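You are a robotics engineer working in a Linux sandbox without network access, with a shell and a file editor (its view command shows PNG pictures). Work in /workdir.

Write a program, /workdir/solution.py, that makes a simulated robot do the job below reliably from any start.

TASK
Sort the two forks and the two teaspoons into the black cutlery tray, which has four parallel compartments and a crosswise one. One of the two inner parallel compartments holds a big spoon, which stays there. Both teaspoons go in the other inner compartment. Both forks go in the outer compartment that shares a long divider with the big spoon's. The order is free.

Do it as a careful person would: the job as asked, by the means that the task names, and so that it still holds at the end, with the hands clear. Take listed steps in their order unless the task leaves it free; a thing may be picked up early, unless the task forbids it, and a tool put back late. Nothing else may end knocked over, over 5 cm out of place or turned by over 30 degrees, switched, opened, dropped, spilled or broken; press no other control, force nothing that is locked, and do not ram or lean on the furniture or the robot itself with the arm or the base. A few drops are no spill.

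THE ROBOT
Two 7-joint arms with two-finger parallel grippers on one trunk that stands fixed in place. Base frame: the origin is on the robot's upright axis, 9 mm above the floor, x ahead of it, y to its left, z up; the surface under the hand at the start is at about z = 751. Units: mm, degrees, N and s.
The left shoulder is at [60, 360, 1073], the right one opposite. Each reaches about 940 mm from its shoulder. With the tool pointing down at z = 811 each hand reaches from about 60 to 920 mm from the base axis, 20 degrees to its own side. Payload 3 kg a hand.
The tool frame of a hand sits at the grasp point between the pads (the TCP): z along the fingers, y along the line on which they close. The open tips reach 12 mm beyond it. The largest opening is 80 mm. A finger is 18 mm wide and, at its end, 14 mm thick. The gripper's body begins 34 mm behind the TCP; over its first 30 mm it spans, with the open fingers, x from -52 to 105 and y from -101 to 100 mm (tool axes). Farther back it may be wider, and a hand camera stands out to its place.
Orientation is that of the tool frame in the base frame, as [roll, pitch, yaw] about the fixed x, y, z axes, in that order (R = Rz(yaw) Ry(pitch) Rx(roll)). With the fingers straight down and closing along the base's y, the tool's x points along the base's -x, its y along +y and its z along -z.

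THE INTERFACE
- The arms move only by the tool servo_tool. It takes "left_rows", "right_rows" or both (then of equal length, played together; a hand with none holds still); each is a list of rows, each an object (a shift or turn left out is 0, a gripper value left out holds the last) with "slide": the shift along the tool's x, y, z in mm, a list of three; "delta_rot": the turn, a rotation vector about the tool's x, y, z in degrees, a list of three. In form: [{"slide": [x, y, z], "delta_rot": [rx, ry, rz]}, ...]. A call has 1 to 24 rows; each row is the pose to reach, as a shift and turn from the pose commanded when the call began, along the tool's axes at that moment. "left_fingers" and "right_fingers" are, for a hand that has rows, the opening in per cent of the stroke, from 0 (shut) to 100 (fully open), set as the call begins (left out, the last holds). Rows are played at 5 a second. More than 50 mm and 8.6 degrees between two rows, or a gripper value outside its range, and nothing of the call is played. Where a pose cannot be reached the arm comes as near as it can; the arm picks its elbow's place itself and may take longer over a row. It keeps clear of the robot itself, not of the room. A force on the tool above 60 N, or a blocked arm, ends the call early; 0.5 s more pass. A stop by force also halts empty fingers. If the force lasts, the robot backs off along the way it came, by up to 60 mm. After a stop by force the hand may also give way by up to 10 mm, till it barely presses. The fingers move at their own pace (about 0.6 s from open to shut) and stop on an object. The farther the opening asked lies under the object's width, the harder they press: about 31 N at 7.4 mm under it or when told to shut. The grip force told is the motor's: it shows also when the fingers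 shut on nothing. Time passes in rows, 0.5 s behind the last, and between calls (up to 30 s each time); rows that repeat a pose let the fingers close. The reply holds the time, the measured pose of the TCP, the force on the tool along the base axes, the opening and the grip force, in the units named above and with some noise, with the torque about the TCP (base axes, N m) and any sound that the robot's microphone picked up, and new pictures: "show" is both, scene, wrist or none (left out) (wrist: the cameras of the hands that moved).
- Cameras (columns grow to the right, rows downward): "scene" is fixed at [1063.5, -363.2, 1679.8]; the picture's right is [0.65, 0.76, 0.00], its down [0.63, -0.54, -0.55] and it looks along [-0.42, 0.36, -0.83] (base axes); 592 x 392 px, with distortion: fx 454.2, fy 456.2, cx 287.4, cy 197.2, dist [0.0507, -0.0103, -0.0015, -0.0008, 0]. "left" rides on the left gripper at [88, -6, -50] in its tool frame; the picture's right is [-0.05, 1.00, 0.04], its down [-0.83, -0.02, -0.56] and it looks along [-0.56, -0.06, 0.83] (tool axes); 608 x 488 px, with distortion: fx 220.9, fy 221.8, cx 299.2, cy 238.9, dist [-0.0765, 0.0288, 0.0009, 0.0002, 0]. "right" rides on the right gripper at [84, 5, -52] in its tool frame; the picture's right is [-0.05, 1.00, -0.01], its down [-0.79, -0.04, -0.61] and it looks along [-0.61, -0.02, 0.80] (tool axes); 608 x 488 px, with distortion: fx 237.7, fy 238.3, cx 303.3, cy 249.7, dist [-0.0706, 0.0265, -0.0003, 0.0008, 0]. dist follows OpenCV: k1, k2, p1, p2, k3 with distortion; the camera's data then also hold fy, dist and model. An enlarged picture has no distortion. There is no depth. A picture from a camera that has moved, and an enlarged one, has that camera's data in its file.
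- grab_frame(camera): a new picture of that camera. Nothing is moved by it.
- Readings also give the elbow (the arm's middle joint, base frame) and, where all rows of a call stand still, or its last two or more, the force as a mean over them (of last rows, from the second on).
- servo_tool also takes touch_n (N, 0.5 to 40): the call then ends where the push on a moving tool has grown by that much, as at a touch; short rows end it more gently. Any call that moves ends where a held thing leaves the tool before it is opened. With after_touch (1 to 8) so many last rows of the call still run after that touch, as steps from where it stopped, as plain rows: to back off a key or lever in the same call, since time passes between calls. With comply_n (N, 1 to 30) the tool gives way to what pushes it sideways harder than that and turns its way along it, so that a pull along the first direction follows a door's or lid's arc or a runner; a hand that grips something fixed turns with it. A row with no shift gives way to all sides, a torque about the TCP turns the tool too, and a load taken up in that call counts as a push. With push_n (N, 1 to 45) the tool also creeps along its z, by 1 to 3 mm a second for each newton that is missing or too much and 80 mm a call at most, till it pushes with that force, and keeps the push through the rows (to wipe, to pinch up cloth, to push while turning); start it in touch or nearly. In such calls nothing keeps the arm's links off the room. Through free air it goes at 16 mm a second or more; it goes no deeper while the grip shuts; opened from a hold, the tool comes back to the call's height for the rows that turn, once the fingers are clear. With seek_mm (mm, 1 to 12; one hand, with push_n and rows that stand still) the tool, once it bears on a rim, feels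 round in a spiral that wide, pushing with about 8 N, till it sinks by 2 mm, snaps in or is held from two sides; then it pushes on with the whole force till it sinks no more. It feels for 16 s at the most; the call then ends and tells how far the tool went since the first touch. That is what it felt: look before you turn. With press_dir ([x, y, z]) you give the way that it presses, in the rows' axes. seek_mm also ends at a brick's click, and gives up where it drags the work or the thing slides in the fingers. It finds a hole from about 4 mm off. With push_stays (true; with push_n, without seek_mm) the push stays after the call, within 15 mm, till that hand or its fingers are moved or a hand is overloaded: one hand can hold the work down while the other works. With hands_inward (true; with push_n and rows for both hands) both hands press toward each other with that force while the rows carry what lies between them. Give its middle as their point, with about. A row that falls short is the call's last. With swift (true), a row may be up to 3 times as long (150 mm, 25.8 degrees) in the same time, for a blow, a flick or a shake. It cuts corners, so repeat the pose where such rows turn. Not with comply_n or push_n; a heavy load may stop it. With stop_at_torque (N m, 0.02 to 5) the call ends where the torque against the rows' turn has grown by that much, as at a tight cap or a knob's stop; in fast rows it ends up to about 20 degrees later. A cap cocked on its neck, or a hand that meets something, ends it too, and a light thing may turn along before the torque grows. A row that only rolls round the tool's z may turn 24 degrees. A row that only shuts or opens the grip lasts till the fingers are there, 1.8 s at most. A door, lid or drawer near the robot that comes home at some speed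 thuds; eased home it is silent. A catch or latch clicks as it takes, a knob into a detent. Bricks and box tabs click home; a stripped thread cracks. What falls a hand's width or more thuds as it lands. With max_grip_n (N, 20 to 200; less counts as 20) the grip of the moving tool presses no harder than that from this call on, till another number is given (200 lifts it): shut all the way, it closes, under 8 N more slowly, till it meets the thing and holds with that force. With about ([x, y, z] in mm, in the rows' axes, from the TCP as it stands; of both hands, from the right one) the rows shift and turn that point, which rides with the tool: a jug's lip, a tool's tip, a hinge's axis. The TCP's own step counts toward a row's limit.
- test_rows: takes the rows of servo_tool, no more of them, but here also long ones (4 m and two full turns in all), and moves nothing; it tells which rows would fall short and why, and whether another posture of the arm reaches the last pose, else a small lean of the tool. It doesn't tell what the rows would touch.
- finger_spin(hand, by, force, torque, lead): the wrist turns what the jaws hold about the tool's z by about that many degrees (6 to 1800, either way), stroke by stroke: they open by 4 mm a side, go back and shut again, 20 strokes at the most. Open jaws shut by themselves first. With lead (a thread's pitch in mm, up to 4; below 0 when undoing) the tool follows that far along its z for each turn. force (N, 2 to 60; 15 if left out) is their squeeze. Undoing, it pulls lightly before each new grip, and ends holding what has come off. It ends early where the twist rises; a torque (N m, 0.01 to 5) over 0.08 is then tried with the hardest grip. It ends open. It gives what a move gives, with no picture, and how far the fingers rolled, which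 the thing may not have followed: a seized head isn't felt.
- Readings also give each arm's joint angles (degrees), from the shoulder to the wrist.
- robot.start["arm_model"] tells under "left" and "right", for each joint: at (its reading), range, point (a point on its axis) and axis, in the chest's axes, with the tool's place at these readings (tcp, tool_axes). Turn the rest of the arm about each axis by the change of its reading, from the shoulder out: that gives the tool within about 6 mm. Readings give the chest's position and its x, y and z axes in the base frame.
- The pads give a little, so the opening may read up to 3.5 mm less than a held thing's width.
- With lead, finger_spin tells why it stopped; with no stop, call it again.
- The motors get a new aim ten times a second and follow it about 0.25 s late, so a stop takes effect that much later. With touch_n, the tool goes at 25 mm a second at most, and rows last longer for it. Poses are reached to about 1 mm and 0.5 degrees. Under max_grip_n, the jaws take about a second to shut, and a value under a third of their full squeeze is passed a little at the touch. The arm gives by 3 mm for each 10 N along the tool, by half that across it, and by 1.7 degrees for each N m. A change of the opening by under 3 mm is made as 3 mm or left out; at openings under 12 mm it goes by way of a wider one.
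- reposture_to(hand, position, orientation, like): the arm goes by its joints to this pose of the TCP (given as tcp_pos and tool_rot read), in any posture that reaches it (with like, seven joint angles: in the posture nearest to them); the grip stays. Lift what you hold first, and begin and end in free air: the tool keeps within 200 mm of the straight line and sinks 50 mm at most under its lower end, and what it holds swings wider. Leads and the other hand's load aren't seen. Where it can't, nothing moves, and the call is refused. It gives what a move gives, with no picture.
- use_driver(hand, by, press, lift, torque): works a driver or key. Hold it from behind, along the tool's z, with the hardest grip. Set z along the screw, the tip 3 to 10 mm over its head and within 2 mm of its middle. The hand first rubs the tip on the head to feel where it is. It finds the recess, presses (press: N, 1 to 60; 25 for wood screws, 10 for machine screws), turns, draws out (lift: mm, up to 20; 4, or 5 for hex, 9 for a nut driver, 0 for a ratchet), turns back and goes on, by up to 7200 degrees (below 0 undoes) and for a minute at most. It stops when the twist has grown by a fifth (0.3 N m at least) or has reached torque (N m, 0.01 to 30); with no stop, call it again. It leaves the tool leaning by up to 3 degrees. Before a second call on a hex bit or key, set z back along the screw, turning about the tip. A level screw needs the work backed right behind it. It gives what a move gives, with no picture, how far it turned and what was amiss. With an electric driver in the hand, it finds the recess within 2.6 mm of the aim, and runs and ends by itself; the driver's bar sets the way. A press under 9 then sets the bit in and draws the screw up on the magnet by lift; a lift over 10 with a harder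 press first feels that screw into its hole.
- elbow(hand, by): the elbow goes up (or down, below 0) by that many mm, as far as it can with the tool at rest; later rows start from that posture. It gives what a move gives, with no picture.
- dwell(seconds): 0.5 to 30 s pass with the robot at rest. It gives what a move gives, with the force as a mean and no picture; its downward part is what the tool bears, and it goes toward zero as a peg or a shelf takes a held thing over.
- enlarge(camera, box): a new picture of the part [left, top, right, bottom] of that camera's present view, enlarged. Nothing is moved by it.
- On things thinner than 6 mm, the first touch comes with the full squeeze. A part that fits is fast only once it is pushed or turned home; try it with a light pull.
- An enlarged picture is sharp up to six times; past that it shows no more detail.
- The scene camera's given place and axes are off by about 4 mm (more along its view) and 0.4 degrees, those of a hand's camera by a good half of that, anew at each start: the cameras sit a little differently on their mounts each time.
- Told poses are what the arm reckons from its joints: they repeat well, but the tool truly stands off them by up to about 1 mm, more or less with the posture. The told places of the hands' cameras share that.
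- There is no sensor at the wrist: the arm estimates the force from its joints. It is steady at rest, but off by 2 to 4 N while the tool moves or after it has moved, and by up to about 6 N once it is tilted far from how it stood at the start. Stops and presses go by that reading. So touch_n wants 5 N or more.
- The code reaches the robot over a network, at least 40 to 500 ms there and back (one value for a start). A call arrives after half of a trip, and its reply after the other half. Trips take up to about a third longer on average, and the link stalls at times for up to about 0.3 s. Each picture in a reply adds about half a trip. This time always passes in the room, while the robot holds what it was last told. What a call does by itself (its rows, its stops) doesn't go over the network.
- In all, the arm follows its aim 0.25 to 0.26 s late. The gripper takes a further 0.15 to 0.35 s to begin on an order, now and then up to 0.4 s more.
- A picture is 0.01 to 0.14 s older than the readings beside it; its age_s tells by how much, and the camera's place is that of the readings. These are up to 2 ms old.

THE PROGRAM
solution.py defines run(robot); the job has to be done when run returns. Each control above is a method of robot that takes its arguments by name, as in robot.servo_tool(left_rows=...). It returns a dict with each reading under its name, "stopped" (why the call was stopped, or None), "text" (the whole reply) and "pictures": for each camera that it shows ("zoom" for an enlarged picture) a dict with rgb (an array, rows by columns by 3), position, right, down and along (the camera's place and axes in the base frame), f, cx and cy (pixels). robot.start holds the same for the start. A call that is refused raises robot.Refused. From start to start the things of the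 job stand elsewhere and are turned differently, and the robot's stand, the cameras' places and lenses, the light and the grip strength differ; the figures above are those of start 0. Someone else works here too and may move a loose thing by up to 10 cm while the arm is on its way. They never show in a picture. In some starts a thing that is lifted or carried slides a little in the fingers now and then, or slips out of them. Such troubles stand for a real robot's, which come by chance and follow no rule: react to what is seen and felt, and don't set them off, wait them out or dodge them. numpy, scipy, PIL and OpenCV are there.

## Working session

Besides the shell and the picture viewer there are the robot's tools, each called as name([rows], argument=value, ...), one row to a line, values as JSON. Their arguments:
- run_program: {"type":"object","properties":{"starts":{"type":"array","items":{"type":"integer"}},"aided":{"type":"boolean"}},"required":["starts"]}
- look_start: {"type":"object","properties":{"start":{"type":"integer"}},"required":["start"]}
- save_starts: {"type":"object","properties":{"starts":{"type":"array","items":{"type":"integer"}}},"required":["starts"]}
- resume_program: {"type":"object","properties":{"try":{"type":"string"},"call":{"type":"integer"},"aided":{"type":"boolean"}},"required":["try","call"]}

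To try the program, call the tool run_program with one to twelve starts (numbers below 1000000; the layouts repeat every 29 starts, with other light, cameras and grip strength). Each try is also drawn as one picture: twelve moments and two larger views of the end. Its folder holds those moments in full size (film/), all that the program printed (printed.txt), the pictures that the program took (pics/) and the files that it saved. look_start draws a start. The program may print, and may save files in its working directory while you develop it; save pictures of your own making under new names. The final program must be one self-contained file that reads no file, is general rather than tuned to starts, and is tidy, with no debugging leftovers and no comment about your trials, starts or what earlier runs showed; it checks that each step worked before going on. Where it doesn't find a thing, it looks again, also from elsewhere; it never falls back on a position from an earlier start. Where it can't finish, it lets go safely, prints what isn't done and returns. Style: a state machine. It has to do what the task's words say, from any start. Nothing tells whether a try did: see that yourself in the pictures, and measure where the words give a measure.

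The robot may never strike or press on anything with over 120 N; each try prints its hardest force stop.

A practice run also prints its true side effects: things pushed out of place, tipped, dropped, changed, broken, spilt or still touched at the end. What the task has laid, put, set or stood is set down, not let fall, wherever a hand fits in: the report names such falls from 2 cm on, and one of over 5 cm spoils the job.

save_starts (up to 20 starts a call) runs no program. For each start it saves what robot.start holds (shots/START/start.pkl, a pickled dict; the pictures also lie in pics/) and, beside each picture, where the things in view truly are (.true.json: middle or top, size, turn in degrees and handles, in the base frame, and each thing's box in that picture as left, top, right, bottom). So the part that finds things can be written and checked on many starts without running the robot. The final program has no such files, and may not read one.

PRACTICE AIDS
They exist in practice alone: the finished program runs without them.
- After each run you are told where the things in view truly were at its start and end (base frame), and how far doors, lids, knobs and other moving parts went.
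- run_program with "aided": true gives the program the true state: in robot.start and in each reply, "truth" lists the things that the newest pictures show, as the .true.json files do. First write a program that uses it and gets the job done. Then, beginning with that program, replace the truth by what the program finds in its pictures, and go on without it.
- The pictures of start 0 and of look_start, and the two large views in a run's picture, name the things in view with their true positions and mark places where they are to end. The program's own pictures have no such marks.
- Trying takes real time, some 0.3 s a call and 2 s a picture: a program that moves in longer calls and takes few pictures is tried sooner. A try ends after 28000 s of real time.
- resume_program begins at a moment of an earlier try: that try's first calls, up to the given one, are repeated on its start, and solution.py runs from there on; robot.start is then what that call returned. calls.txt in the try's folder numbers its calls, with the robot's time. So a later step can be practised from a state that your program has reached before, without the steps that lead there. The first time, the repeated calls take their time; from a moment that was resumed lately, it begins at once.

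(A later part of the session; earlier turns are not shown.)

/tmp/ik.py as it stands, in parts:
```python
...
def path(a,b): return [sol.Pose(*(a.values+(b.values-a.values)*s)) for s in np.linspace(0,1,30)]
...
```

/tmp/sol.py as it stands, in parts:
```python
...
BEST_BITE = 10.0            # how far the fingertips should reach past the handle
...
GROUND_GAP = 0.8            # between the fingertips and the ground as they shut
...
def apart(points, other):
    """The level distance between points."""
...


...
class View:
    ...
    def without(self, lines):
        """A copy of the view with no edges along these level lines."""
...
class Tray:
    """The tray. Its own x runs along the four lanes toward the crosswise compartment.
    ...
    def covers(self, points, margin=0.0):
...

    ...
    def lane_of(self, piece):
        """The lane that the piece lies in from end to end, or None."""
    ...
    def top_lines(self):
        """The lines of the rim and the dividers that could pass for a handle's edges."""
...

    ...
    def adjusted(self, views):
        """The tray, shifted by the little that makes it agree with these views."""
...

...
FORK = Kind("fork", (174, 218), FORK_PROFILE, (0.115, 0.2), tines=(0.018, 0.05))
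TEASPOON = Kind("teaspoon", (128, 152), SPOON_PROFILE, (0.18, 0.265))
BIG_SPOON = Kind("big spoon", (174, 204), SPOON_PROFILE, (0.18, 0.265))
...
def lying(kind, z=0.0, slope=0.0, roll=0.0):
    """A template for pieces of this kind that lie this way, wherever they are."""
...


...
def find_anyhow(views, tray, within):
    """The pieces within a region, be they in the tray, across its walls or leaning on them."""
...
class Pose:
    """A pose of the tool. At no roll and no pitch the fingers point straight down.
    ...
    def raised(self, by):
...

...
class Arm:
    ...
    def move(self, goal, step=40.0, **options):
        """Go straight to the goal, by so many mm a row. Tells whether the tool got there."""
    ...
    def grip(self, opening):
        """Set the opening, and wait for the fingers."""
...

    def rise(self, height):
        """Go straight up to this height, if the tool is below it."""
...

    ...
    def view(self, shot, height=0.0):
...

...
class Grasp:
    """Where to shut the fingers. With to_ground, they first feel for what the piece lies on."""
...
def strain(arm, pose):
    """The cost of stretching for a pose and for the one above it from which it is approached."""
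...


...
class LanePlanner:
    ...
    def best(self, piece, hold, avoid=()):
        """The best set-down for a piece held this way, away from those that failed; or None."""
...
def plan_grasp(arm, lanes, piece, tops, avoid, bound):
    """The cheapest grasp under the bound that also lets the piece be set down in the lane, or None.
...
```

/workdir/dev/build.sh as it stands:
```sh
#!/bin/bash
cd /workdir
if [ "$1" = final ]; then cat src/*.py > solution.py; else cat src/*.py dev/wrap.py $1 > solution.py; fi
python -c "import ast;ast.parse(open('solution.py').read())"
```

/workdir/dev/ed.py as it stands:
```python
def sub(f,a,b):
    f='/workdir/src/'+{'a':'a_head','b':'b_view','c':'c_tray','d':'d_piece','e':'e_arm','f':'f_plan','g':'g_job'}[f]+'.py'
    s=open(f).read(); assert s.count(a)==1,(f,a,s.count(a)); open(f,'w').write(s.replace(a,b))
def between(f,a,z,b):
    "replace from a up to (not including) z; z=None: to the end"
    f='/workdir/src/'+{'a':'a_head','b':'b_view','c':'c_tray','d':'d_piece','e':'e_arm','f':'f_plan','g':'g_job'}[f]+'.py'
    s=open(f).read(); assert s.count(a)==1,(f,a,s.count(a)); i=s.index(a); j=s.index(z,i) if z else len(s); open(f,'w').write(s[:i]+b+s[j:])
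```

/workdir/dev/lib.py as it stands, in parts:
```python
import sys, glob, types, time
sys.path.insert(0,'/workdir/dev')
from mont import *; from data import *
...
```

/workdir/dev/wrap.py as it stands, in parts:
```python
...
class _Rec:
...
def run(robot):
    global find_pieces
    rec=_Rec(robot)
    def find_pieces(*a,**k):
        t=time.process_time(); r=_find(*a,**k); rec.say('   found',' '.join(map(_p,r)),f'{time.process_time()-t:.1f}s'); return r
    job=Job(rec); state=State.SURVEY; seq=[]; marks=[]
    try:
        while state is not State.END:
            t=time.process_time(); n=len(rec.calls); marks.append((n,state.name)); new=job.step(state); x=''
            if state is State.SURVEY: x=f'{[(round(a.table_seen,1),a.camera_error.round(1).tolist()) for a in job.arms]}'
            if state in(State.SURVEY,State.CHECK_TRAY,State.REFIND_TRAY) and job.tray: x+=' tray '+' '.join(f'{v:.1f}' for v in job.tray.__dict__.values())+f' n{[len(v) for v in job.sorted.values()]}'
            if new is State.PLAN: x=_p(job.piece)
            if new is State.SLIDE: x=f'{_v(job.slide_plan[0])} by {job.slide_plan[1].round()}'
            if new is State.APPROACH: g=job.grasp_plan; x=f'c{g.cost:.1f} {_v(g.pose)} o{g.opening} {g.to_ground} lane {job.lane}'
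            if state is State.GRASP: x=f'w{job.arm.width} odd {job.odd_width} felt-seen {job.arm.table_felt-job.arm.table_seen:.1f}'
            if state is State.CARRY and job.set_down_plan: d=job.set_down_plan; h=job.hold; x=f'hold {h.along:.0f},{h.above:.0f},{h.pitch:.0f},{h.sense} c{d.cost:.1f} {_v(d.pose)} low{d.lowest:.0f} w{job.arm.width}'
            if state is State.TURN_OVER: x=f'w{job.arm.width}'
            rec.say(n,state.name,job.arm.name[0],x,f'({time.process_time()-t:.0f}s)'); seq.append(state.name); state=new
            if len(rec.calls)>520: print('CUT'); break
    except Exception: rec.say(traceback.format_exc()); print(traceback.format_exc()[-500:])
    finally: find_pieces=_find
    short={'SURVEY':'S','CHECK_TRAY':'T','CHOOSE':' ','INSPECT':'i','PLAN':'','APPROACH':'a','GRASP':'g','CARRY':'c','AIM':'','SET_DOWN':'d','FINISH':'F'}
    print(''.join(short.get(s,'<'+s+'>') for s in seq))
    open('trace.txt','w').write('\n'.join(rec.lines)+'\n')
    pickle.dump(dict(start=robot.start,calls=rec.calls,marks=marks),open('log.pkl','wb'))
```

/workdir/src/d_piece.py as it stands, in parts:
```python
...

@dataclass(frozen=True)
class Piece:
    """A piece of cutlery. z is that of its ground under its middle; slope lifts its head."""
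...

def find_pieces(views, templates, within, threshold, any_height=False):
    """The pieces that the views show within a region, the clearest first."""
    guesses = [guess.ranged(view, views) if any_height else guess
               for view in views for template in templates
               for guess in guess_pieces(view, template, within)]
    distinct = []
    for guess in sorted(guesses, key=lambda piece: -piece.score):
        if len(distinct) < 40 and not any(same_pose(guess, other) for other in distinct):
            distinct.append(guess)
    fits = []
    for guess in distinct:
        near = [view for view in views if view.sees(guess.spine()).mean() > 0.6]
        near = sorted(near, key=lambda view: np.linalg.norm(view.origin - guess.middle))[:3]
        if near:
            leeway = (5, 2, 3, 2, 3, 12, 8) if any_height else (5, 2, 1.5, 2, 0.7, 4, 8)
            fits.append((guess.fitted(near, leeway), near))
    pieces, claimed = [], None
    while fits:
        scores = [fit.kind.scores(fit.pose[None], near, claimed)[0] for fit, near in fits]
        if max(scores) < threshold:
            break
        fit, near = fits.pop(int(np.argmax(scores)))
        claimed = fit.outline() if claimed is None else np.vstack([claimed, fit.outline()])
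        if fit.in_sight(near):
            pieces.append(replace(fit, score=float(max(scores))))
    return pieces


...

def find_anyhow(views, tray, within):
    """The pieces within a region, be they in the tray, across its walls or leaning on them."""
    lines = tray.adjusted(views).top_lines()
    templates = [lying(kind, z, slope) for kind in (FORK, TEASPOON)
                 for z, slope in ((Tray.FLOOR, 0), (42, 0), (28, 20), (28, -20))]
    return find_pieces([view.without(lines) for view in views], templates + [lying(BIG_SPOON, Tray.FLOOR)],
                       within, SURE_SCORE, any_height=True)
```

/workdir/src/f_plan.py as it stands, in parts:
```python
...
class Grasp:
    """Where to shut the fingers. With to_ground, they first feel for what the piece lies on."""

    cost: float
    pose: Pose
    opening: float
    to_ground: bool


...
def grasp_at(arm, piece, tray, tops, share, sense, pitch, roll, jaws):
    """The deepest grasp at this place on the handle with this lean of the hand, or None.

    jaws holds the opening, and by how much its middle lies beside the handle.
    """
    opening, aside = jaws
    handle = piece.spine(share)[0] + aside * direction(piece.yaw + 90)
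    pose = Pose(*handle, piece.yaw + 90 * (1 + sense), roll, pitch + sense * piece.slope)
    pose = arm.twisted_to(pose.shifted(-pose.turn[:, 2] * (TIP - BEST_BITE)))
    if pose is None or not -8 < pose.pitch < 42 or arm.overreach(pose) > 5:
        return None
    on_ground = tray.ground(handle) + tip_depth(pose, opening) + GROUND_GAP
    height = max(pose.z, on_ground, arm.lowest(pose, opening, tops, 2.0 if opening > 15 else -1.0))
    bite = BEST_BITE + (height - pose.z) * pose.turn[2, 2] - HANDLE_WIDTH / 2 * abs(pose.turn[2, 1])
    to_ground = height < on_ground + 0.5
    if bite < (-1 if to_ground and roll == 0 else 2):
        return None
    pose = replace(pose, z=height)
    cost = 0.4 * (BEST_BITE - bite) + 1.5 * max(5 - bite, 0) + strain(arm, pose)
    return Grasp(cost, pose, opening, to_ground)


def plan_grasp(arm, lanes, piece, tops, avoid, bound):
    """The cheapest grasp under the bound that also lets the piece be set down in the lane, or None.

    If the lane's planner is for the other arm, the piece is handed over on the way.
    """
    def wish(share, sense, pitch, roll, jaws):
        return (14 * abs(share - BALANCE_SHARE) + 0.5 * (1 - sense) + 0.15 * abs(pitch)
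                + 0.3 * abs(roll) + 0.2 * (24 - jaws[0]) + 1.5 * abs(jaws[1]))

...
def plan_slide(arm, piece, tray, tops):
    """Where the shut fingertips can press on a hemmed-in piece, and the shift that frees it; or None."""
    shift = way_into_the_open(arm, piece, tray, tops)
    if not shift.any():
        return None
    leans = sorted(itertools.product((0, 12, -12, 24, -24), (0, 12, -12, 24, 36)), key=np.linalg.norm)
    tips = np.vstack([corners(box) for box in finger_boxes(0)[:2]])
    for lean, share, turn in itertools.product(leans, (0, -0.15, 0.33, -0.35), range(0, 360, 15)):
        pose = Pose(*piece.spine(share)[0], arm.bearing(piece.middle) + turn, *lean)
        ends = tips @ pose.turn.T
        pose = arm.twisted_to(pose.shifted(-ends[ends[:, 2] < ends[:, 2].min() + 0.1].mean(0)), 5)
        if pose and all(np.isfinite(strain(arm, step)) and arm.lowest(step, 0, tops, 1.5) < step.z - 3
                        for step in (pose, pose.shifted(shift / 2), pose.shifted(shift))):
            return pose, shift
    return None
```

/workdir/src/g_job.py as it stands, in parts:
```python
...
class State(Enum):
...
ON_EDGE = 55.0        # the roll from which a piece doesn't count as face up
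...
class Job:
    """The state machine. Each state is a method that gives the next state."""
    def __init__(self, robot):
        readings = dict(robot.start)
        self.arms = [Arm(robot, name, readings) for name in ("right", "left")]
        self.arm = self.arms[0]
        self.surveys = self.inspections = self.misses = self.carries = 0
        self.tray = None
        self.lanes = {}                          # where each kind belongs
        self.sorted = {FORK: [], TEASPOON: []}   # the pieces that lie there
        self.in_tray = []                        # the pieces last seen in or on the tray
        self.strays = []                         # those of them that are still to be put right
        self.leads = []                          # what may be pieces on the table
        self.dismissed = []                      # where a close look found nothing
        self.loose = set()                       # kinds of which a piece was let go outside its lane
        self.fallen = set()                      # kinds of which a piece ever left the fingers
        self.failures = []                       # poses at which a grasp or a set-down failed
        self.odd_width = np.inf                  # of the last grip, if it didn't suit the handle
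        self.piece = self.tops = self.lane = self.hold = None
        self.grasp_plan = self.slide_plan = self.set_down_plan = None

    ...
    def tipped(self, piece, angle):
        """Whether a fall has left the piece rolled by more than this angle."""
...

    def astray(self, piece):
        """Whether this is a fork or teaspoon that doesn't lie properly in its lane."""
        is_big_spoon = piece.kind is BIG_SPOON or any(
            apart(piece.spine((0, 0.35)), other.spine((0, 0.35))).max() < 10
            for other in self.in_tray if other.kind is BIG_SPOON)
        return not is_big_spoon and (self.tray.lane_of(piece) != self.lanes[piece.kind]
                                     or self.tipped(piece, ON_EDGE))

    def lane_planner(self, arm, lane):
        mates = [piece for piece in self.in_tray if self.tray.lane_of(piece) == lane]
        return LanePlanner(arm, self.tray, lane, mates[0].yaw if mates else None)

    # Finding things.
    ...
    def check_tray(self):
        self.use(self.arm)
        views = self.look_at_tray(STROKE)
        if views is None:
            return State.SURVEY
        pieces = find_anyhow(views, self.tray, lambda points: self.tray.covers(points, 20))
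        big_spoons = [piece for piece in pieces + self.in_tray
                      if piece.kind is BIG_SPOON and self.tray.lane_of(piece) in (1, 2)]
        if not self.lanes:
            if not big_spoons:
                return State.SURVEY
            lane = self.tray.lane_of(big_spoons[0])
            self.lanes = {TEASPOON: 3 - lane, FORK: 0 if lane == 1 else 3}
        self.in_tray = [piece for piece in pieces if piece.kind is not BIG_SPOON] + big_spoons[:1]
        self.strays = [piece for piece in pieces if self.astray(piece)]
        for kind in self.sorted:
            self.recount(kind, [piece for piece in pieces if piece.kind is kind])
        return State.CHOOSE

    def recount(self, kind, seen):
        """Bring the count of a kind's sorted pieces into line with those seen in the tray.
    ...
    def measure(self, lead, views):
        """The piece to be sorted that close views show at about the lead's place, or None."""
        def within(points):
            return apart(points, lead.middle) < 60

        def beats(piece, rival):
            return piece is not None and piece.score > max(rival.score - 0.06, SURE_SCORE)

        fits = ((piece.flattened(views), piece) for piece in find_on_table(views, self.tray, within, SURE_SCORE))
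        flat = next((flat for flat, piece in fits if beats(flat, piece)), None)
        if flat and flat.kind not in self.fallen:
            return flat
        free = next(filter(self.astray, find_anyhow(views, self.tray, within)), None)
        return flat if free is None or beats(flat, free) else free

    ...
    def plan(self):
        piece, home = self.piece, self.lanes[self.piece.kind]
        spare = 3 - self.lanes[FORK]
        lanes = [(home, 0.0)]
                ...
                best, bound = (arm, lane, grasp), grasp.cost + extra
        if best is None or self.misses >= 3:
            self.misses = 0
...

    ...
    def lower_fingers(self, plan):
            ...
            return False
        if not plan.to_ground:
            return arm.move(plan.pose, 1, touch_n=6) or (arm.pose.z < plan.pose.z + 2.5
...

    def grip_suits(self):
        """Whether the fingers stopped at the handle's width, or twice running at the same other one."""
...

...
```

View /workdir/runs/012_start0/film.png

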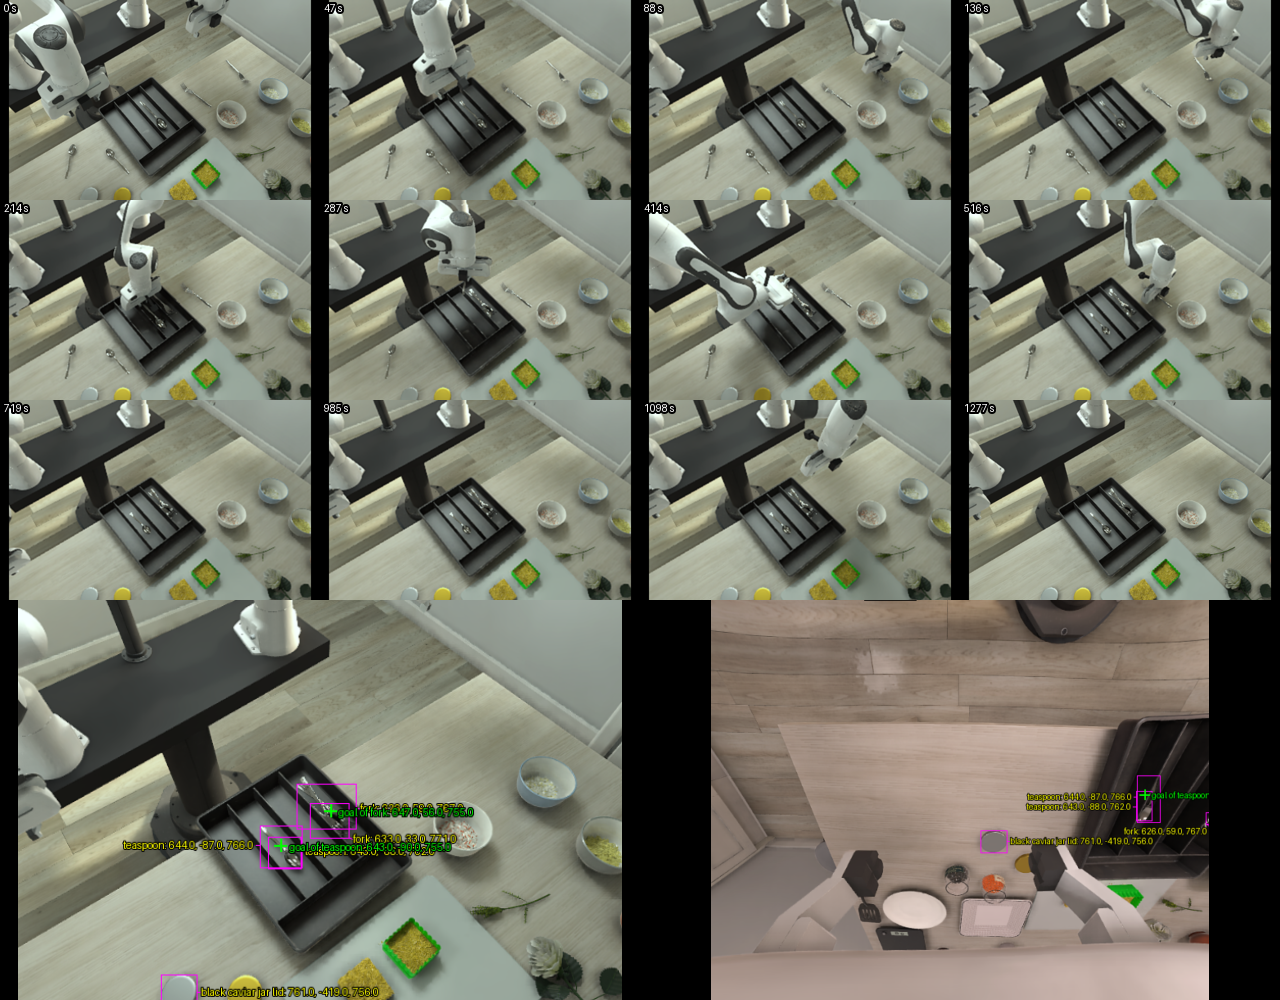

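```bash
cd /workdir; cut -c1-210 runs/012_start1/trace.txt | grep -v "CHOOSE\|found  \|APPROACH\|AIM" | head -125
```

```text
   TRUE fork [654, 214, 767] a -8.0 tilt 0
   TRUE fork [669, 333, 767] a -129.0 tilt 0
   TRUE teas [641, -408, 762] a 128.0 tilt 0
   TRUE teas [474, -451, 762] a 97.0 tilt 0
   TRUE cutl [639, -54, 782] a 1.0 tilt 0
   TRUE spoo [604, -89, 768] a 91.0 tilt 0
   found tea(641,-409,0 a128 s0 r1 L141 q0.64) tea(473,-451,1 a97 s-0 r-2 L140 q0.61) for(652,214,1 a-9 s0 r-2 L179 q0.55) for(671,333,1 a-129 s0 r-2 L183 q0.55) tea(741,-826,1 a163 s-2 r-9 L142 q0.31) 5.9s
0 SURVEY l [(754.1, [1.9, 1.2, -3.9]), (754.6, [-2.5, 0.3, 4.0])] tray 638.8 -54.8 90.3 377.8 299.7 53.1 n[0, 0] (8s)
   found big(604,-90,2 a90 s1 r1 L193 q0.64) 8.3s
17 CHECK_TRAY l  tray 638.8 -53.9 90.2 377.9 300.1 53.1 n[0, 0] (9s)
   found for(672,334,-0 a-129 s-0 r2 L184 q0.62) for(653,214,-0 a-9 s1 r-2 L183 q0.57) 1.1s
   found for(654,213,1 a-9 s0 r-2 L186 q0.56) 0.4s
23 INSPECT l for(654,214,0 a-9 s0 r-2 L187 q0.56) (2s)
29 PLAN l c4.0 [656 214 16 -189 -4 0] o24 True lane 3 (0s)
   # 34 STOP touch [[655.4, 213.4, 769.6]]
32 GRASP l w5.7 odd inf felt-seen 0.1 (0s)
36 TURN_OVER r w7.6 (0s)
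49 CARRY r hold -26,13,0,1 c1.5 [532 -64 17 90 0 0] low21 w7.6 (0s)
   TRUE fork [533, -92, 846] a -90.0 tilt 175
51 SET_DOWN r  (0s)
   TRUE fork [534, -92, 762] a -91.0 tilt 174
   found big(604,-89,2 a90 s0 r-1 L191 q0.66) for(536,-89,9 a-90 s11 r190 L182 q0.59) 11.2s
55 CHECK_TRAY r  tray 638.5 -53.5 90.3 377.4 299.9 53.5 n[1, 0] (12s)
   found tea(748,-257,1 a172 s-1 r-5 L135 q0.34) for(604,-259,1 a175 s0 r-7 L211 q0.32) 1.1s
   found for(534,-92,2 a-92 s5 r181 L183 q0.70) for(604,-80,7 a90 s2 r1 L207 q0.54) 4.3s
61 INSPECT r for(534,-92,2 a-92 s5 r181 L183 q0.70) (6s)
67 PLAN r [534 -91 21 180 0 0] by [-1.  3.  0.] (8s)
   # 70 STOP touch [[533.7, -91.7, 776.5]]
67 SLIDE r  (0s)
   TRUE fork [533, -89, 762] a -91.0 tilt 174
   found big(604,-89,3 a90 s1 r-0 L191 q0.67) for(536,-86,8 a-89 s12 r188 L183 q0.56) 10.9s
71 CHECK_TRAY r  tray 638.4 -53.6 90.3 377.2 299.7 53.6 n[1, 0] (11s)
   found tea(564,-258,1 a9 s0 r4 L149 q0.32) for(714,-261,-1 a6 s0 r7 L197 q0.31) 1.1s
   found for(533,-88,2 a-92 s5 r180 L183 q0.69) for(604,-80,8 a90 s2 r-0 L208 q0.55) 4.2s
78 INSPECT r for(533,-88,2 a-92 s5 r180 L183 q0.69) (7s)
84 PLAN r  (8s)
   found tea(474,-449,2 a97 s-0 r-3 L137 q0.60) tea(641,-407,-0 a128 s1 r0 L140 q0.59) 1.7s
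   found tea(641,-407,-1 a128 s1 r-4 L140 q0.61) 0.5s
84 INSPECT r tea(641,-407,0 a128 s0 r-3 L140 q0.60) (3s)
90 PLAN r c1.2 [640 -406 14 -52 0 0] o24 True lane 1 (0s)
   # 95 STOP touch [[639.5, -406.5, 767.1]]
93 GRASP r w4.8 odd inf felt-seen 0.2 (0s)
97 TURN_OVER l w6.4 (0s)
109 CARRY l hold -27,9,0,1 c2.0 [674 -99 13 -90 0 0] low18 w6.4 (0s)
   TRUE teas [675, -73, 845] a 89.0 tilt 173
111 SET_DOWN l  (0s)
   TRUE teas [674, -73, 768] a 90.0 tilt 176
   found big(603,-91,1 a90 s-0 r1 L191 q0.64) for(533,-88,2 a-91 s8 r184 L180 q0.57) tea(675,-74,6 a89 s-3 r188 L141 q0.55) 9.5s
115 CHECK_TRAY l  tray 638.3 -54.2 90.2 376.7 299.5 53.9 n[1, 1] (10s)
   found for(716,-260,-0 a6 s0 r5 L190 q0.31) 1.2s
   found for(533,-88,3 a-91 s6 r180 L183 q0.70) for(604,-80,6 a90 s1 r2 L207 q0.53) 4.8s
121 INSPECT r for(533,-88,3 a-91 s6 r180 L183 q0.70) (7s)
128 PLAN r [533 -87 21 180 0 0] by [-1.  3.  0.] (10s)
   # 131 STOP touch [[534.1, -87.4, 776.6]]
128 SLIDE r  (0s)
   TRUE fork [533, -86, 762] a -91.0 tilt 174
   found tea(674,-72,7 a90 s-2 r182 L140 q0.67) big(604,-89,3 a91 s0 r2 L191 q0.66) for(535,-83,-3 a-92 s9 r187 L189 q0.55) 12.9s
132 CHECK_TRAY r  tray 638.6 -53.5 90.3 376.5 299.1 54.1 n[1, 1] (13s)
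   found tea(717,-261,-0 a172 s-0 r-2 L134 q0.33) tea(707,172,1 a-169 s-0 r5 L148 q0.32) for(795,67,0 a-93 s1 r-8 L206 q0.32) for(583,-261,1 a174 s0 r-5 L208 q0.32) 1.9s
   found tea(674,-72,8 a90 s-3 r175 L140 q0.71) for(604,-80,8 a89 s3 r-14 L209 q0.49) 4.2s
139 INSPECT r tea(674,-72,8 a90 s-3 r175 L140 q0.71) (7s)
145 PLAN r c9.6 [674 -95 19 90 0 3] o14 False lane 1 (1s)
147 GRASP r w6.4 odd inf felt-seen 0.2 (0s)
150 TURN_OVER l w5.0 (0s)
162 CARRY l hold 4,14,0,-1 c2.2 [674 -93 18 -90 0 0] low18 w5.0 (0s)
   TRUE teas [675, -87, 846] a -90.0 tilt 3
164 SET_DOWN l  (0s)
   TRUE teas [675, -88, 767] a -90.0 tilt 0
   found tea(674,-89,4 a-90 s-0 r-1 L141 q0.71) big(603,-91,-0 a90 s1 r-1 L195 q0.65) for(533,-85,3 a-90 s10 r182 L179 q0.57) 9.4s
168 CHECK_TRAY l  tray 638.3 -54.2 90.2 376.8 299.5 53.7 n[1, 1] (10s)
   found tea(571,174,1 a-169 s-1 r1 L145 q0.32) for(728,-260,-0 a6 s-0 r5 L189 q0.31) tea(569,-260,-0 a172 s-0 r-5 L131 q0.32) 1.3s
   found for(532,-85,3 a-91 s6 r180 L182 q0.71) for(604,-80,7 a90 s1 r0 L207 q0.55) 4.8s
175 INSPECT r for(532,-85,3 a-91 s6 r180 L182 q0.71) (7s)
182 PLAN r [532 -85 21 180 0 0] by [1. 3. 0.] (10s)
   # 185 STOP touch [[533.1, -84.6, 776.7]]
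182 SLIDE r  (0s)
   found tea(675,-87,4 a-90 s0 r0 L141 q0.64) big(604,-89,3 a90 s1 r0 L192 q0.64) for(535,-81,-4 a-92 s10 r185 L188 q0.56) 13.9s
186 CHECK_TRAY r  tray 638.6 -53.5 90.3 377.0 299.6 53.8 n[1, 1] (14s)
   found tea(574,174,1 a-170 s-1 r4 L143 q0.31) for(723,-260,1 a6 s-0 r4 L187 q0.30) 1.5s
   found for(533,-82,3 a-91 s6 r182 L183 q0.69) for(604,-80,7 a90 s1 r1 L207 q0.54) 4.9s
193 INSPECT r for(533,-82,3 a-91 s6 r182 L183 q0.69) (8s)
199 PLAN r  (10s)
   found tea(473,-450,1 a97 s1 r-3 L139 q0.66) 1.6s
   found tea(473,-451,-0 a97 s0 r-3 L143 q0.63) 0.7s
   found tea(473,-451,-0 a97 s1 r-3 L143 q0.63) 3.7s
199 INSPECT r tea(473,-451,0 a97 s0 r-2 L143 q0.62) (7s)
205 PLAN r c1.1 [473 -450 14 -83 0 0] o24 True lane 1 (0s)
   # 210 STOP touch [[472.8, -449.6, 767.2]]
208 GRASP r w4.9 odd inf felt-seen 0.1 (0s)
212 CARRY r hold 1,14,-0,1 c0.1 [674 -87 18 90 0 0] low18 w4.9 (0s)
   TRUE teas [674, -86, 849] a -90.0 tilt 0
   # 218 STOP touch [[674.8, -87.4, 783.0]]
216 SET_DOWN r  (0s)
   TRUE teas [675, -89, 771] a -90.0 tilt 3
   found big(604,-89,3 a91 s-1 r1 L190 q0.65) tea(675,-88,8 a-90 s2 r5 L141 q0.60) for(535,-81,-3 a-92 s10 r187 L188 q0.55) 14.0s
220 CHECK_TRAY r  tray 638.7 -53.5 90.3 376.4 299.1 54.4 n[1, 2] (14s)
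   found for(493,137,1 a88 s0 r-8 L204 q0.36) tea(568,-260,1 a9 s0 r2 L133 q0.33) for(723,-261,-1 a6 s-0 r8 L193 q0.30) tea(583,174,1 a-169 s-1 r3 L136 q0.30) 1.4s
   found for(533,-84,3 a-92 s7 r180 L179 q0.68) for(604,-79,7 a90 s2 r-1 L210 q0.55) 5.2s
226 INSPECT r for(533,-84,3 a-92 s7 r180 L179 q0.68) (8s)
232 PLAN r  (12s)
   found for(671,334,2 a-129 s0 r-1 L184 q0.67) tea(932,313,0 a-164 s1 r9 L129 q0.30) 1.6s
   found for(670,334,1 a-130 s-0 r2 L184 q0.68) 0.8s
   found for(670,334,1 a-130 s-1 r2 L184 q0.68) 3.4s
232 INSPECT l for(670,334,0 a-130 s0 r2 L184 q0.68) (7s)
239 PLAN l c3.8 [669 333 14 -130 0 0] o24 True lane 3 (0s)
   # 244 STOP touch [[668.8, 332.7, 767.8]]
242 GRASP l w5.9 odd inf felt-seen 0.4 (0s)
246 CARRY l hold 1,13,-0,-1 c2.0 [533 -88 17 -90 0 0] low22 w5.9 (0s)
   TRUE fork [534, -88, 851] a -90.0 tilt 1
   # 251 STOP touch [[533.1, -88.3, 785.5]]
249 SET_DOWN l  (0s)
   TRUE fork [534, -89, 784] a -90.0 tilt 6
   found big(603,-91,0 a90 s0 r-0 L192 q0.68) for(533,-88,17 a-90 s6 r3 L186 q0.67) tea(675,-89,7 a-91 s3 r0 L141 q0.61) 9.2s
253 CHECK_TRAY l  tray 638.3 -54.1 90.2 376.5 299.2 54.0 n[2, 2] (10s)
259 FINISH l  (0s)
```

```bash
cd /workdir && cut -c1-210 runs/012_start8/trace.txt | grep -v "CHOOSE\|found  \|APPROACH\|AIM" | sed -n 8,85p
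```

```text
0 SURVEY l [(757.6, [-1.2, 0.4, 2.2]), (758.6, [-0.6, 0.3, 1.6])] tray 713.4 76.2 187.6 341.7 299.8 47.9 n[0, 0] (10s)
   found big(748,46,2 a-173 s0 r-1 L192 q0.69) 11.5s
17 CHECK_TRAY l  tray 712.7 77.0 187.4 341.7 300.8 47.7 n[0, 0] (12s)
   found for(702,321,-1 a1 s1 r-2 L183 q0.63) for(678,457,1 a152 s-0 r-1 L188 q0.59) 1.3s
   found for(701,321,0 a1 s1 r-3 L183 q0.66) 0.6s
24 INSPECT l for(702,321,0 a1 s0 r-2 L183 q0.66) (3s)
30 PLAN l c4.0 [703 321 18 -179 0 6] o24 False lane 3 (1s)
32 GRASP l w5.8 odd inf felt-seen 0.0 (0s)
   # 36 STOP the held thing left the tool; the comman [[703.2, 321.2, 922.9]]
35 TURN_OVER l w0.0 (0s)
36 LOST l  (0s)
   TRUE fork [693, 322, 770] a 0.0 tilt 0
   found for(677,458,2 a153 s-0 r1 L183 q0.62) for(695,322,-1 a0 s0 r2 L184 q0.61) tea(465,203,0 a19 s0 r-2 L129 q0.32) 1.3s
   found for(694,322,1 a0 s1 r-2 L184 q0.65) 0.6s
   found for(694,322,1 a0 s1 r-3 L184 q0.65) 3.1s
36 INSPECT l for(694,322,1 a0 s0 r-2 L182 q0.64) (6s)
42 PLAN l c4.3 [685 322 16 -180 0 0] o24 False lane 3 (1s)
44 GRASP l w24.0 odd 0.0 felt-seen 0.0 (0s)
   TRUE fork [648, 285, 770] a 0.0 tilt 0
   found for(676,458,0 a152 s-0 r-2 L184 q0.62) for(647,284,-1 a-1 s-0 r-0 L184 q0.58) 1.3s
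   found for(648,284,1 a-0 s-0 r-2 L183 q0.62) 0.5s
48 INSPECT l for(647,284,0 a-0 s0 r-2 L183 q0.62) (5s)
55 PLAN l c4.4 [638 284 16 -180 0 0] o24 False lane 3 (1s)
57 GRASP l w6.6 odd inf felt-seen 0.0 (0s)
   # 62 STOP the held thing left the tool; the comman [[704.5, 75.9, 859.8]]
60 CARRY l hold -10,16,0,1 c1.6 [739 -27 20 -173 0 0] low16 w0.0 (0s)
62 LOST l  (0s)
   TRUE fork [703, 126, 774] a 0.0 tilt 0
   found for(702,126,5 a-1 s-1 r1 L185 q0.72) big(749,46,2 a-173 s1 r-2 L192 q0.68) 13.1s
62 CHECK_TRAY l  tray 712.8 77.2 187.4 341.9 301.0 47.6 n[0, 0] (14s)
   found for(569,214,1 a4 s1 r-7 L181 q0.36) 1.2s
   found for(702,125,4 a-0 s-1 r2 L186 q0.73) 3.4s
68 INSPECT l for(702,125,4 a-0 s-1 r2 L186 q0.73) (6s)
74 PLAN l [702 125 26 -95 0 0] by [ -6. -14.   0.] (16s)
   # 77 STOP touch [[702.5, 125.3, 787.7]]
74 SLIDE l  (0s)
   TRUE fork [702, 114, 774] a -6.0 tilt 0
   found for(702,114,4 a-6 s1 r1 L183 q0.76) big(748,46,2 a-173 s1 r-1 L192 q0.68) 12.3s
78 CHECK_TRAY l  tray 712.3 77.0 187.4 342.1 301.2 47.3 n[0, 0] (13s)
   found for(564,216,-0 a3 s0 r-6 L207 q0.35) 1.2s
   found for(701,114,4 a-6 s0 r3 L186 q0.73) 3.7s
85 INSPECT l for(701,114,4 a-6 s0 r3 L186 q0.73) (6s)
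91 PLAN l c5.5 [703 113 18 -186 0 -6] o14 True lane 3 (1s)
   # 95 STOP touch [[702.8, 112.5, 780.2]]
93 GRASP l w5.8 odd inf felt-seen 4.0 (0s)
97 CARRY l hold 2,14,-6,1 c0.6 [750 -26 18 7 0 -6] low18 w5.8 (0s)
   TRUE fork [751, -25, 855] a -172.0 tilt 1
   # 102 STOP the held thing left the tool; the comman [[750.6, -25.2, 832.3]]
101 SET_DOWN l  (0s)
102 LOST l  (0s)
   TRUE fork [752, -29, 774] a -174.0 tilt 0
   found for(754,-30,4 a-174 s-1 r-4 L185 q0.81) big(748,46,3 a-173 s1 r-2 L192 q0.68) 13.7s
102 CHECK_TRAY l  tray 712.4 77.6 187.4 341.5 300.6 47.9 n[1, 0] (14s)
   found tea(738,-181,0 a15 s-0 r-6 L146 q0.52) 1.6s
   found big(748,46,2 a-173 s0 r-2 L192 q0.77) 4.2s
110 INSPECT l  (6s)
   found tea(739,-184,-0 a18 s-0 r-2 L141 q0.45) 1.7s
   found for(753,-28,5 a-174 s1 r-5 L186 q0.78) tea(736,46,10 a-172 s4 r-9 L152 q0.47) 4.5s
116 INSPECT r tea(736,46,10 a-172 s4 r-9 L152 q0.47) (8s)
125 PLAN r  (13s)
   found tea(738,-183,-0 a18 s0 r0 L142 q0.54) tea(782,-429,0 a-116 s0 r1 L142 q0.43) tea(649,-95,-1 a-3 s0 r1 L128 q0.32) 2.6s
   found tea(738,-184,-1 a18 s1 r-1 L142 q0.56) 0.4s
125 INSPECT r tea(738,-184,0 a18 s0 r-0 L141 q0.55) (4s)
131 PLAN r c3.4 [739 -183 15 198 0 12] o24 True lane 1 (1s)
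   # 135 STOP touch [[739.3, -183.3, 772.2]]
133 GRASP r w4.6 odd inf felt-seen 0.3 (0s)
137 TURN_OVER l w6.1 (0s)
150 CARRY l hold -27,10,0,1 c0.1 [762 120 14 7 0 0] low13 w5.8 (0s)
   TRUE teas [745, 118, 853] a -173.0 tilt 177
152 SET_DOWN l  (0s)
   TRUE teas [746, 119, 770] a -172.0 tilt 176
   found tea(746,118,9 a-172 s-3 r178 L140 q0.82) for(754,-30,4 a-174 s-0 r-4 L184 q0.80) big(748,46,3 a-173 s1 r-2 L192 q0.69) 15.3s
156 CHECK_TRAY l  tray 712.4 77.5 187.4 341.6 300.7 47.9 n[1, 1] (16s)
   found for(578,217,-0 a4 s1 r-4 L195 q0.37) 1.4s
   found tea(746,118,7 a-173 s-3 r181 L140 q0.74) tea(735,45,8 a-173 s-1 r-5 L145 q0.53) 4.0s
163 INSPECT l tea(746,118,7 a-173 s-3 r181 L140 q0.74) (7s)
169 PLAN l c9.8 [769 121 18 7 0 -3] o14 True lane 1 (2s)
   # 174 STOP touch [[769.4, 120.9, 775.7]]
```

```bash
cd /workdir && cat > /tmp/ed3.py <<'EOF'
import sys; sys.path.insert(0,'/workdir/dev')
from ed import *
sub('d','''def find_pieces(views, templates, within, threshold, any_height=False):
    """The pieces that the views show within a region, the clearest first."""
''','''def find_pieces(views, templates, within, threshold, any_height=False, known=()):
    """The pieces that the views show within a region, the clearest first.

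    Known pieces are looked for as well, so that they aren't taken for something else.
    """
''')
sub('d','''    distinct = []
''','''    distinct = list(known)
''')
between('d','def find_anyhow(',None,'''def find_anyhow(views, tray, within, known):
    """The pieces within a region, be they in the tray, across its walls or leaning on them."""
    lines = tray.adjusted(views).top_lines()
    templates = [lying(kind, z, slope) for kind in (FORK, TEASPOON)
                 for z, slope in ((Tray.FLOOR, 0), (42, 0), (28, 20), (28, -20))]
    return find_pieces([view.without(lines) for view in views],
                       templates + [lying(BIG_SPOON, Tray.FLOOR)],
                       within, SURE_SCORE, any_height=True, known=known)


''')
sub('g','lambda points: self.tray.covers(points, 20))','lambda points: self.tray.covers(points, 20), self.in_tray)')
sub('g','''        free = next(filter(self.astray, find_anyhow(views, self.tray, within)), None)
''','''        free = next((piece for piece in find_anyhow(views, self.tray, within, self.in_tray)
                     if within(piece.middle) and self.astray(piece)), None)
''')
between('g','    def astray(','    def lane_planner(','''    def astray(self, piece):
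        """Whether this is a fork or teaspoon that doesn't lie properly in its lane.

        What lies in the big spoon's place is the big spoon, unless a piece is unaccounted for.
        """
        if piece.kind is BIG_SPOON:
            return False
        if piece.kind not in self.loose and apart(piece.middle, self.big_spoon.middle) < 30:
            return False
        return self.tray.lane_of(piece) != self.lanes[piece.kind] or self.tipped(piece, ON_EDGE)

''')
between('g','        big_spoons = [piece for piece','        self.strays = [','''        self.big_spoon = next((piece for piece in pieces if piece.kind is BIG_SPOON
                               and self.tray.lane_of(piece) in (1, 2)), self.big_spoon)
        if self.big_spoon is None:
            return State.SURVEY
        if not self.lanes:
            lane = self.tray.lane_of(self.big_spoon)
            self.lanes = {TEASPOON: 3 - lane, FORK: 0 if lane == 1 else 3}
        self.in_tray = [piece for piece in pieces if piece.kind is not BIG_SPOON] + [self.big_spoon]
''')
sub('g','''        self.tray = None
''','''        self.tray = self.big_spoon = None
''')
sub('g','''            self.recount(kind, [piece for piece in pieces if piece.kind is kind])
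''','''            self.recount(kind, [piece for piece in pieces if piece.kind is kind])
        self.leads = [lead for lead in self.leads
                      if lead.kind in self.loose or not self.tray.covers(lead.middle)]
''')
sub('f','''    """Where to shut the fingers. With to_ground, they first feel for what the piece lies on."""''','''    """Where to shut the fingers. With by_feel, the hand first goes down till it touches."""''')
sub('f','    to_ground: bool','    by_feel: bool')
between('f','    to_ground = height < on_ground','def plan_grasp(','''    grounded = height < on_ground + 0.5
    if bite < (2 if roll else -1):
        return None
    pose = replace(pose, z=height)
    cost = 0.4 * (BEST_BITE - bite) + 1.5 * max(5 - bite, 0) + strain(arm, pose)
    if bite < 2 and not grounded:
        cost += LAST_RESORT
    return Grasp(cost, pose, opening, by_feel=grounded or bite < 2)


''')
sub('f','''@dataclass(frozen=True)
class Hold:''','''LAST_RESORT = 100.0  # the cost of a grasp with the very ends of the fingers


@dataclass(frozen=True)
class Hold:''')
sub('f','    if not shift.any():','    if np.linalg.norm(shift) < 5:')
sub('g','        if best is None or self.misses >= 3:','        if bound > LAST_RESORT or self.misses >= 3:')
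between('g','        if not plan.to_ground:','    def grip_suits(','''        if arm.move(plan.pose.raised(-9 if plan.by_feel else 0), 1, touch_n=6):
            return not plan.by_feel
        surprise = arm.pose.z + GROUND_GAP - plan.pose.z
        if not -5.5 < surprise < 4.5:
            return False
        if plan.by_feel and plan.cost < LAST_RESORT and not self.tray.covers(plan.pose.place):
            arm.table_felt = np.clip(arm.table_felt + surprise, arm.table_seen - 3, arm.table_seen + 3)
        return arm.move(arm.pose.raised(GROUND_GAP), 1)

''')
s=open('/workdir/dev/wrap.py').read().replace('g.to_ground','g.by_feel'); open('/workdir/dev/wrap.py','w').write(s)
EOF
python /tmp/ed3.py && cut -c1-200 runs/011_start41/trace.txt | grep -v "CHOOSE\|found  \|APPROACH\|AIM" | tail -42 | head -24; grep -h "felt-seen" runs/01[0-2]*/trace.txt | sed 's/.*felt-seen //; s/ .*//' | sort -n | uniq -c | awk '{printf "%s:%s ",$2,$1}'
```

```text
   found tea(431,-144,-0 a-13 s0 r-0 L132 q0.30) 1.8s
   found tea(647,-231,-3 a172 s-2 r15 L141 q0.64) 5.0s
356 INSPECT r tea(647,-231,-3 a172 s-2 r15 L141 q0.64) (8s)
363 PLAN r  (13s)
   found for(728,175,1 a20 s0 r1 L187 q0.62) tea(898,265,1 a53 s0 r1 L147 q0.33) 2.0s
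   found for(728,175,-1 a20 s-0 r1 L187 q0.67) 0.7s
363 INSPECT l for(728,175,-0 a20 s0 r0 L187 q0.67) (4s)
371 PLAN l c2.8 [730 176 14 20 0 0] o24 True lane 0 (5s)
   # 375 STOP touch [[729.9, 176.3, 768.3]]
373 GRASP l w5.8 odd inf felt-seen -0.9 (0s)
377 CARRY l hold 2,14,-0,-1 c0.3 [576 -66 18 -93 0 0] low19 w5.8 (0s)
   TRUE fork [576, -61, 853] a -93.0 tilt 2
380 SET_DOWN l  (0s)
   TRUE fork [576, -62, 771] a -94.0 tilt 0
   found for(786,-81,1 a88 s1 r1 L189 q0.86) big(714,-73,-0 a-93 s1 r-0 L193 q0.78) tea(650,-232,1 a177 s-14 r28 L139 q0.65) tea(645,-65,1 a-92 s0 r-1 L142 q0.55) for(575,-60,3 a-93 s0 r4 L191 q0.51) 
384 CHECK_TRAY l  tray 677.3 -101.9 266.8 340.6 294.6 50.6 n[1, 1] (13s)
   found for(515,-159,-0 a-89 s0 r4 L191 q0.30) tea(848,-217,2 a-104 s0 r-2 L136 q0.30) 1.6s
   found tea(649,-230,4 a174 s-11 r8 L141 q0.71) 4.0s
390 INSPECT r tea(649,-230,4 a174 s-11 r8 L141 q0.71) (7s)
398 PLAN r c16.5 [645 -231 23 -6 -4 1] o12.5 False lane 1 (6s)
400 GRASP r w5.0 odd inf felt-seen -1.0 (0s)
403 CARRY r hold -1,19,12,1 c0.0 [644 -70 23 87 0 12] low20 w5.0 (0s)
   TRUE teas [644, -71, 863] a -93.0 tilt 171
   # 408 STOP touch [[644.4, -69.8, 787.6]]
-1.6:1 -1.5:5 -1.3:1 -1.2:3 -1.1:6 -1.0:15 -0.9:3 -0.8:7 -0.7:1 -0.6:5 -0.5:2 -0.4:4 -0.3:4 -0.2:3 -0.1:5 -0.0:2 0.0:10 0.1:7 0.2:7 0.3:7 0.4:5 0.6:2 0.7:1 0.9:1 1.0:3 1.1:5 1.2:2 1.3:2 1.5:1 1.6:2 1.7:1 2.8:1 4.0:1 
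```

```bash
cd /workdir && sed -i 's/len(rec.calls)>520/len(rec.calls)>600/' dev/wrap.py && cat > dev/p8.py <<'EOF'


# probe: most pieces taken from the table are dropped somewhere over the tray
_carry=Job.carry
def _c(self):
    arm=self.arm; self.ndrop=getattr(self,'ndrop',0)
    rng=np.random.default_rng(int(abs(self.tray.x*10))+self.inspections)
    plan=self.lane_planner(arm,self.lane).best(self.piece,self.hold)
    if plan is None or self.carries or self.tray.covers(self.piece.middle,20) or self.ndrop>=4: return _carry(self)
    self.ndrop+=1
    arm.rise(self.carry_height)
    if not arm.holding: return State.LOST
    a=arm.pose.values; b=replace(plan.pose,z=self.carry_height).values
    sh=np.linspace(0,1,50); sh=sh[self.tray.covers((a+(b-a)*sh[:,None])[:,:3],35)]
    arm.move(Pose(*(a+(b-a)*rng.uniform(sh.min(),max(0.93,sh.min())))),30)
    arm.grip(20); arm.grip(0)
    return State.LOST
Job.carry=_c
EOF
dev/build.sh dev/p8.py
```

```text
(no output)
```

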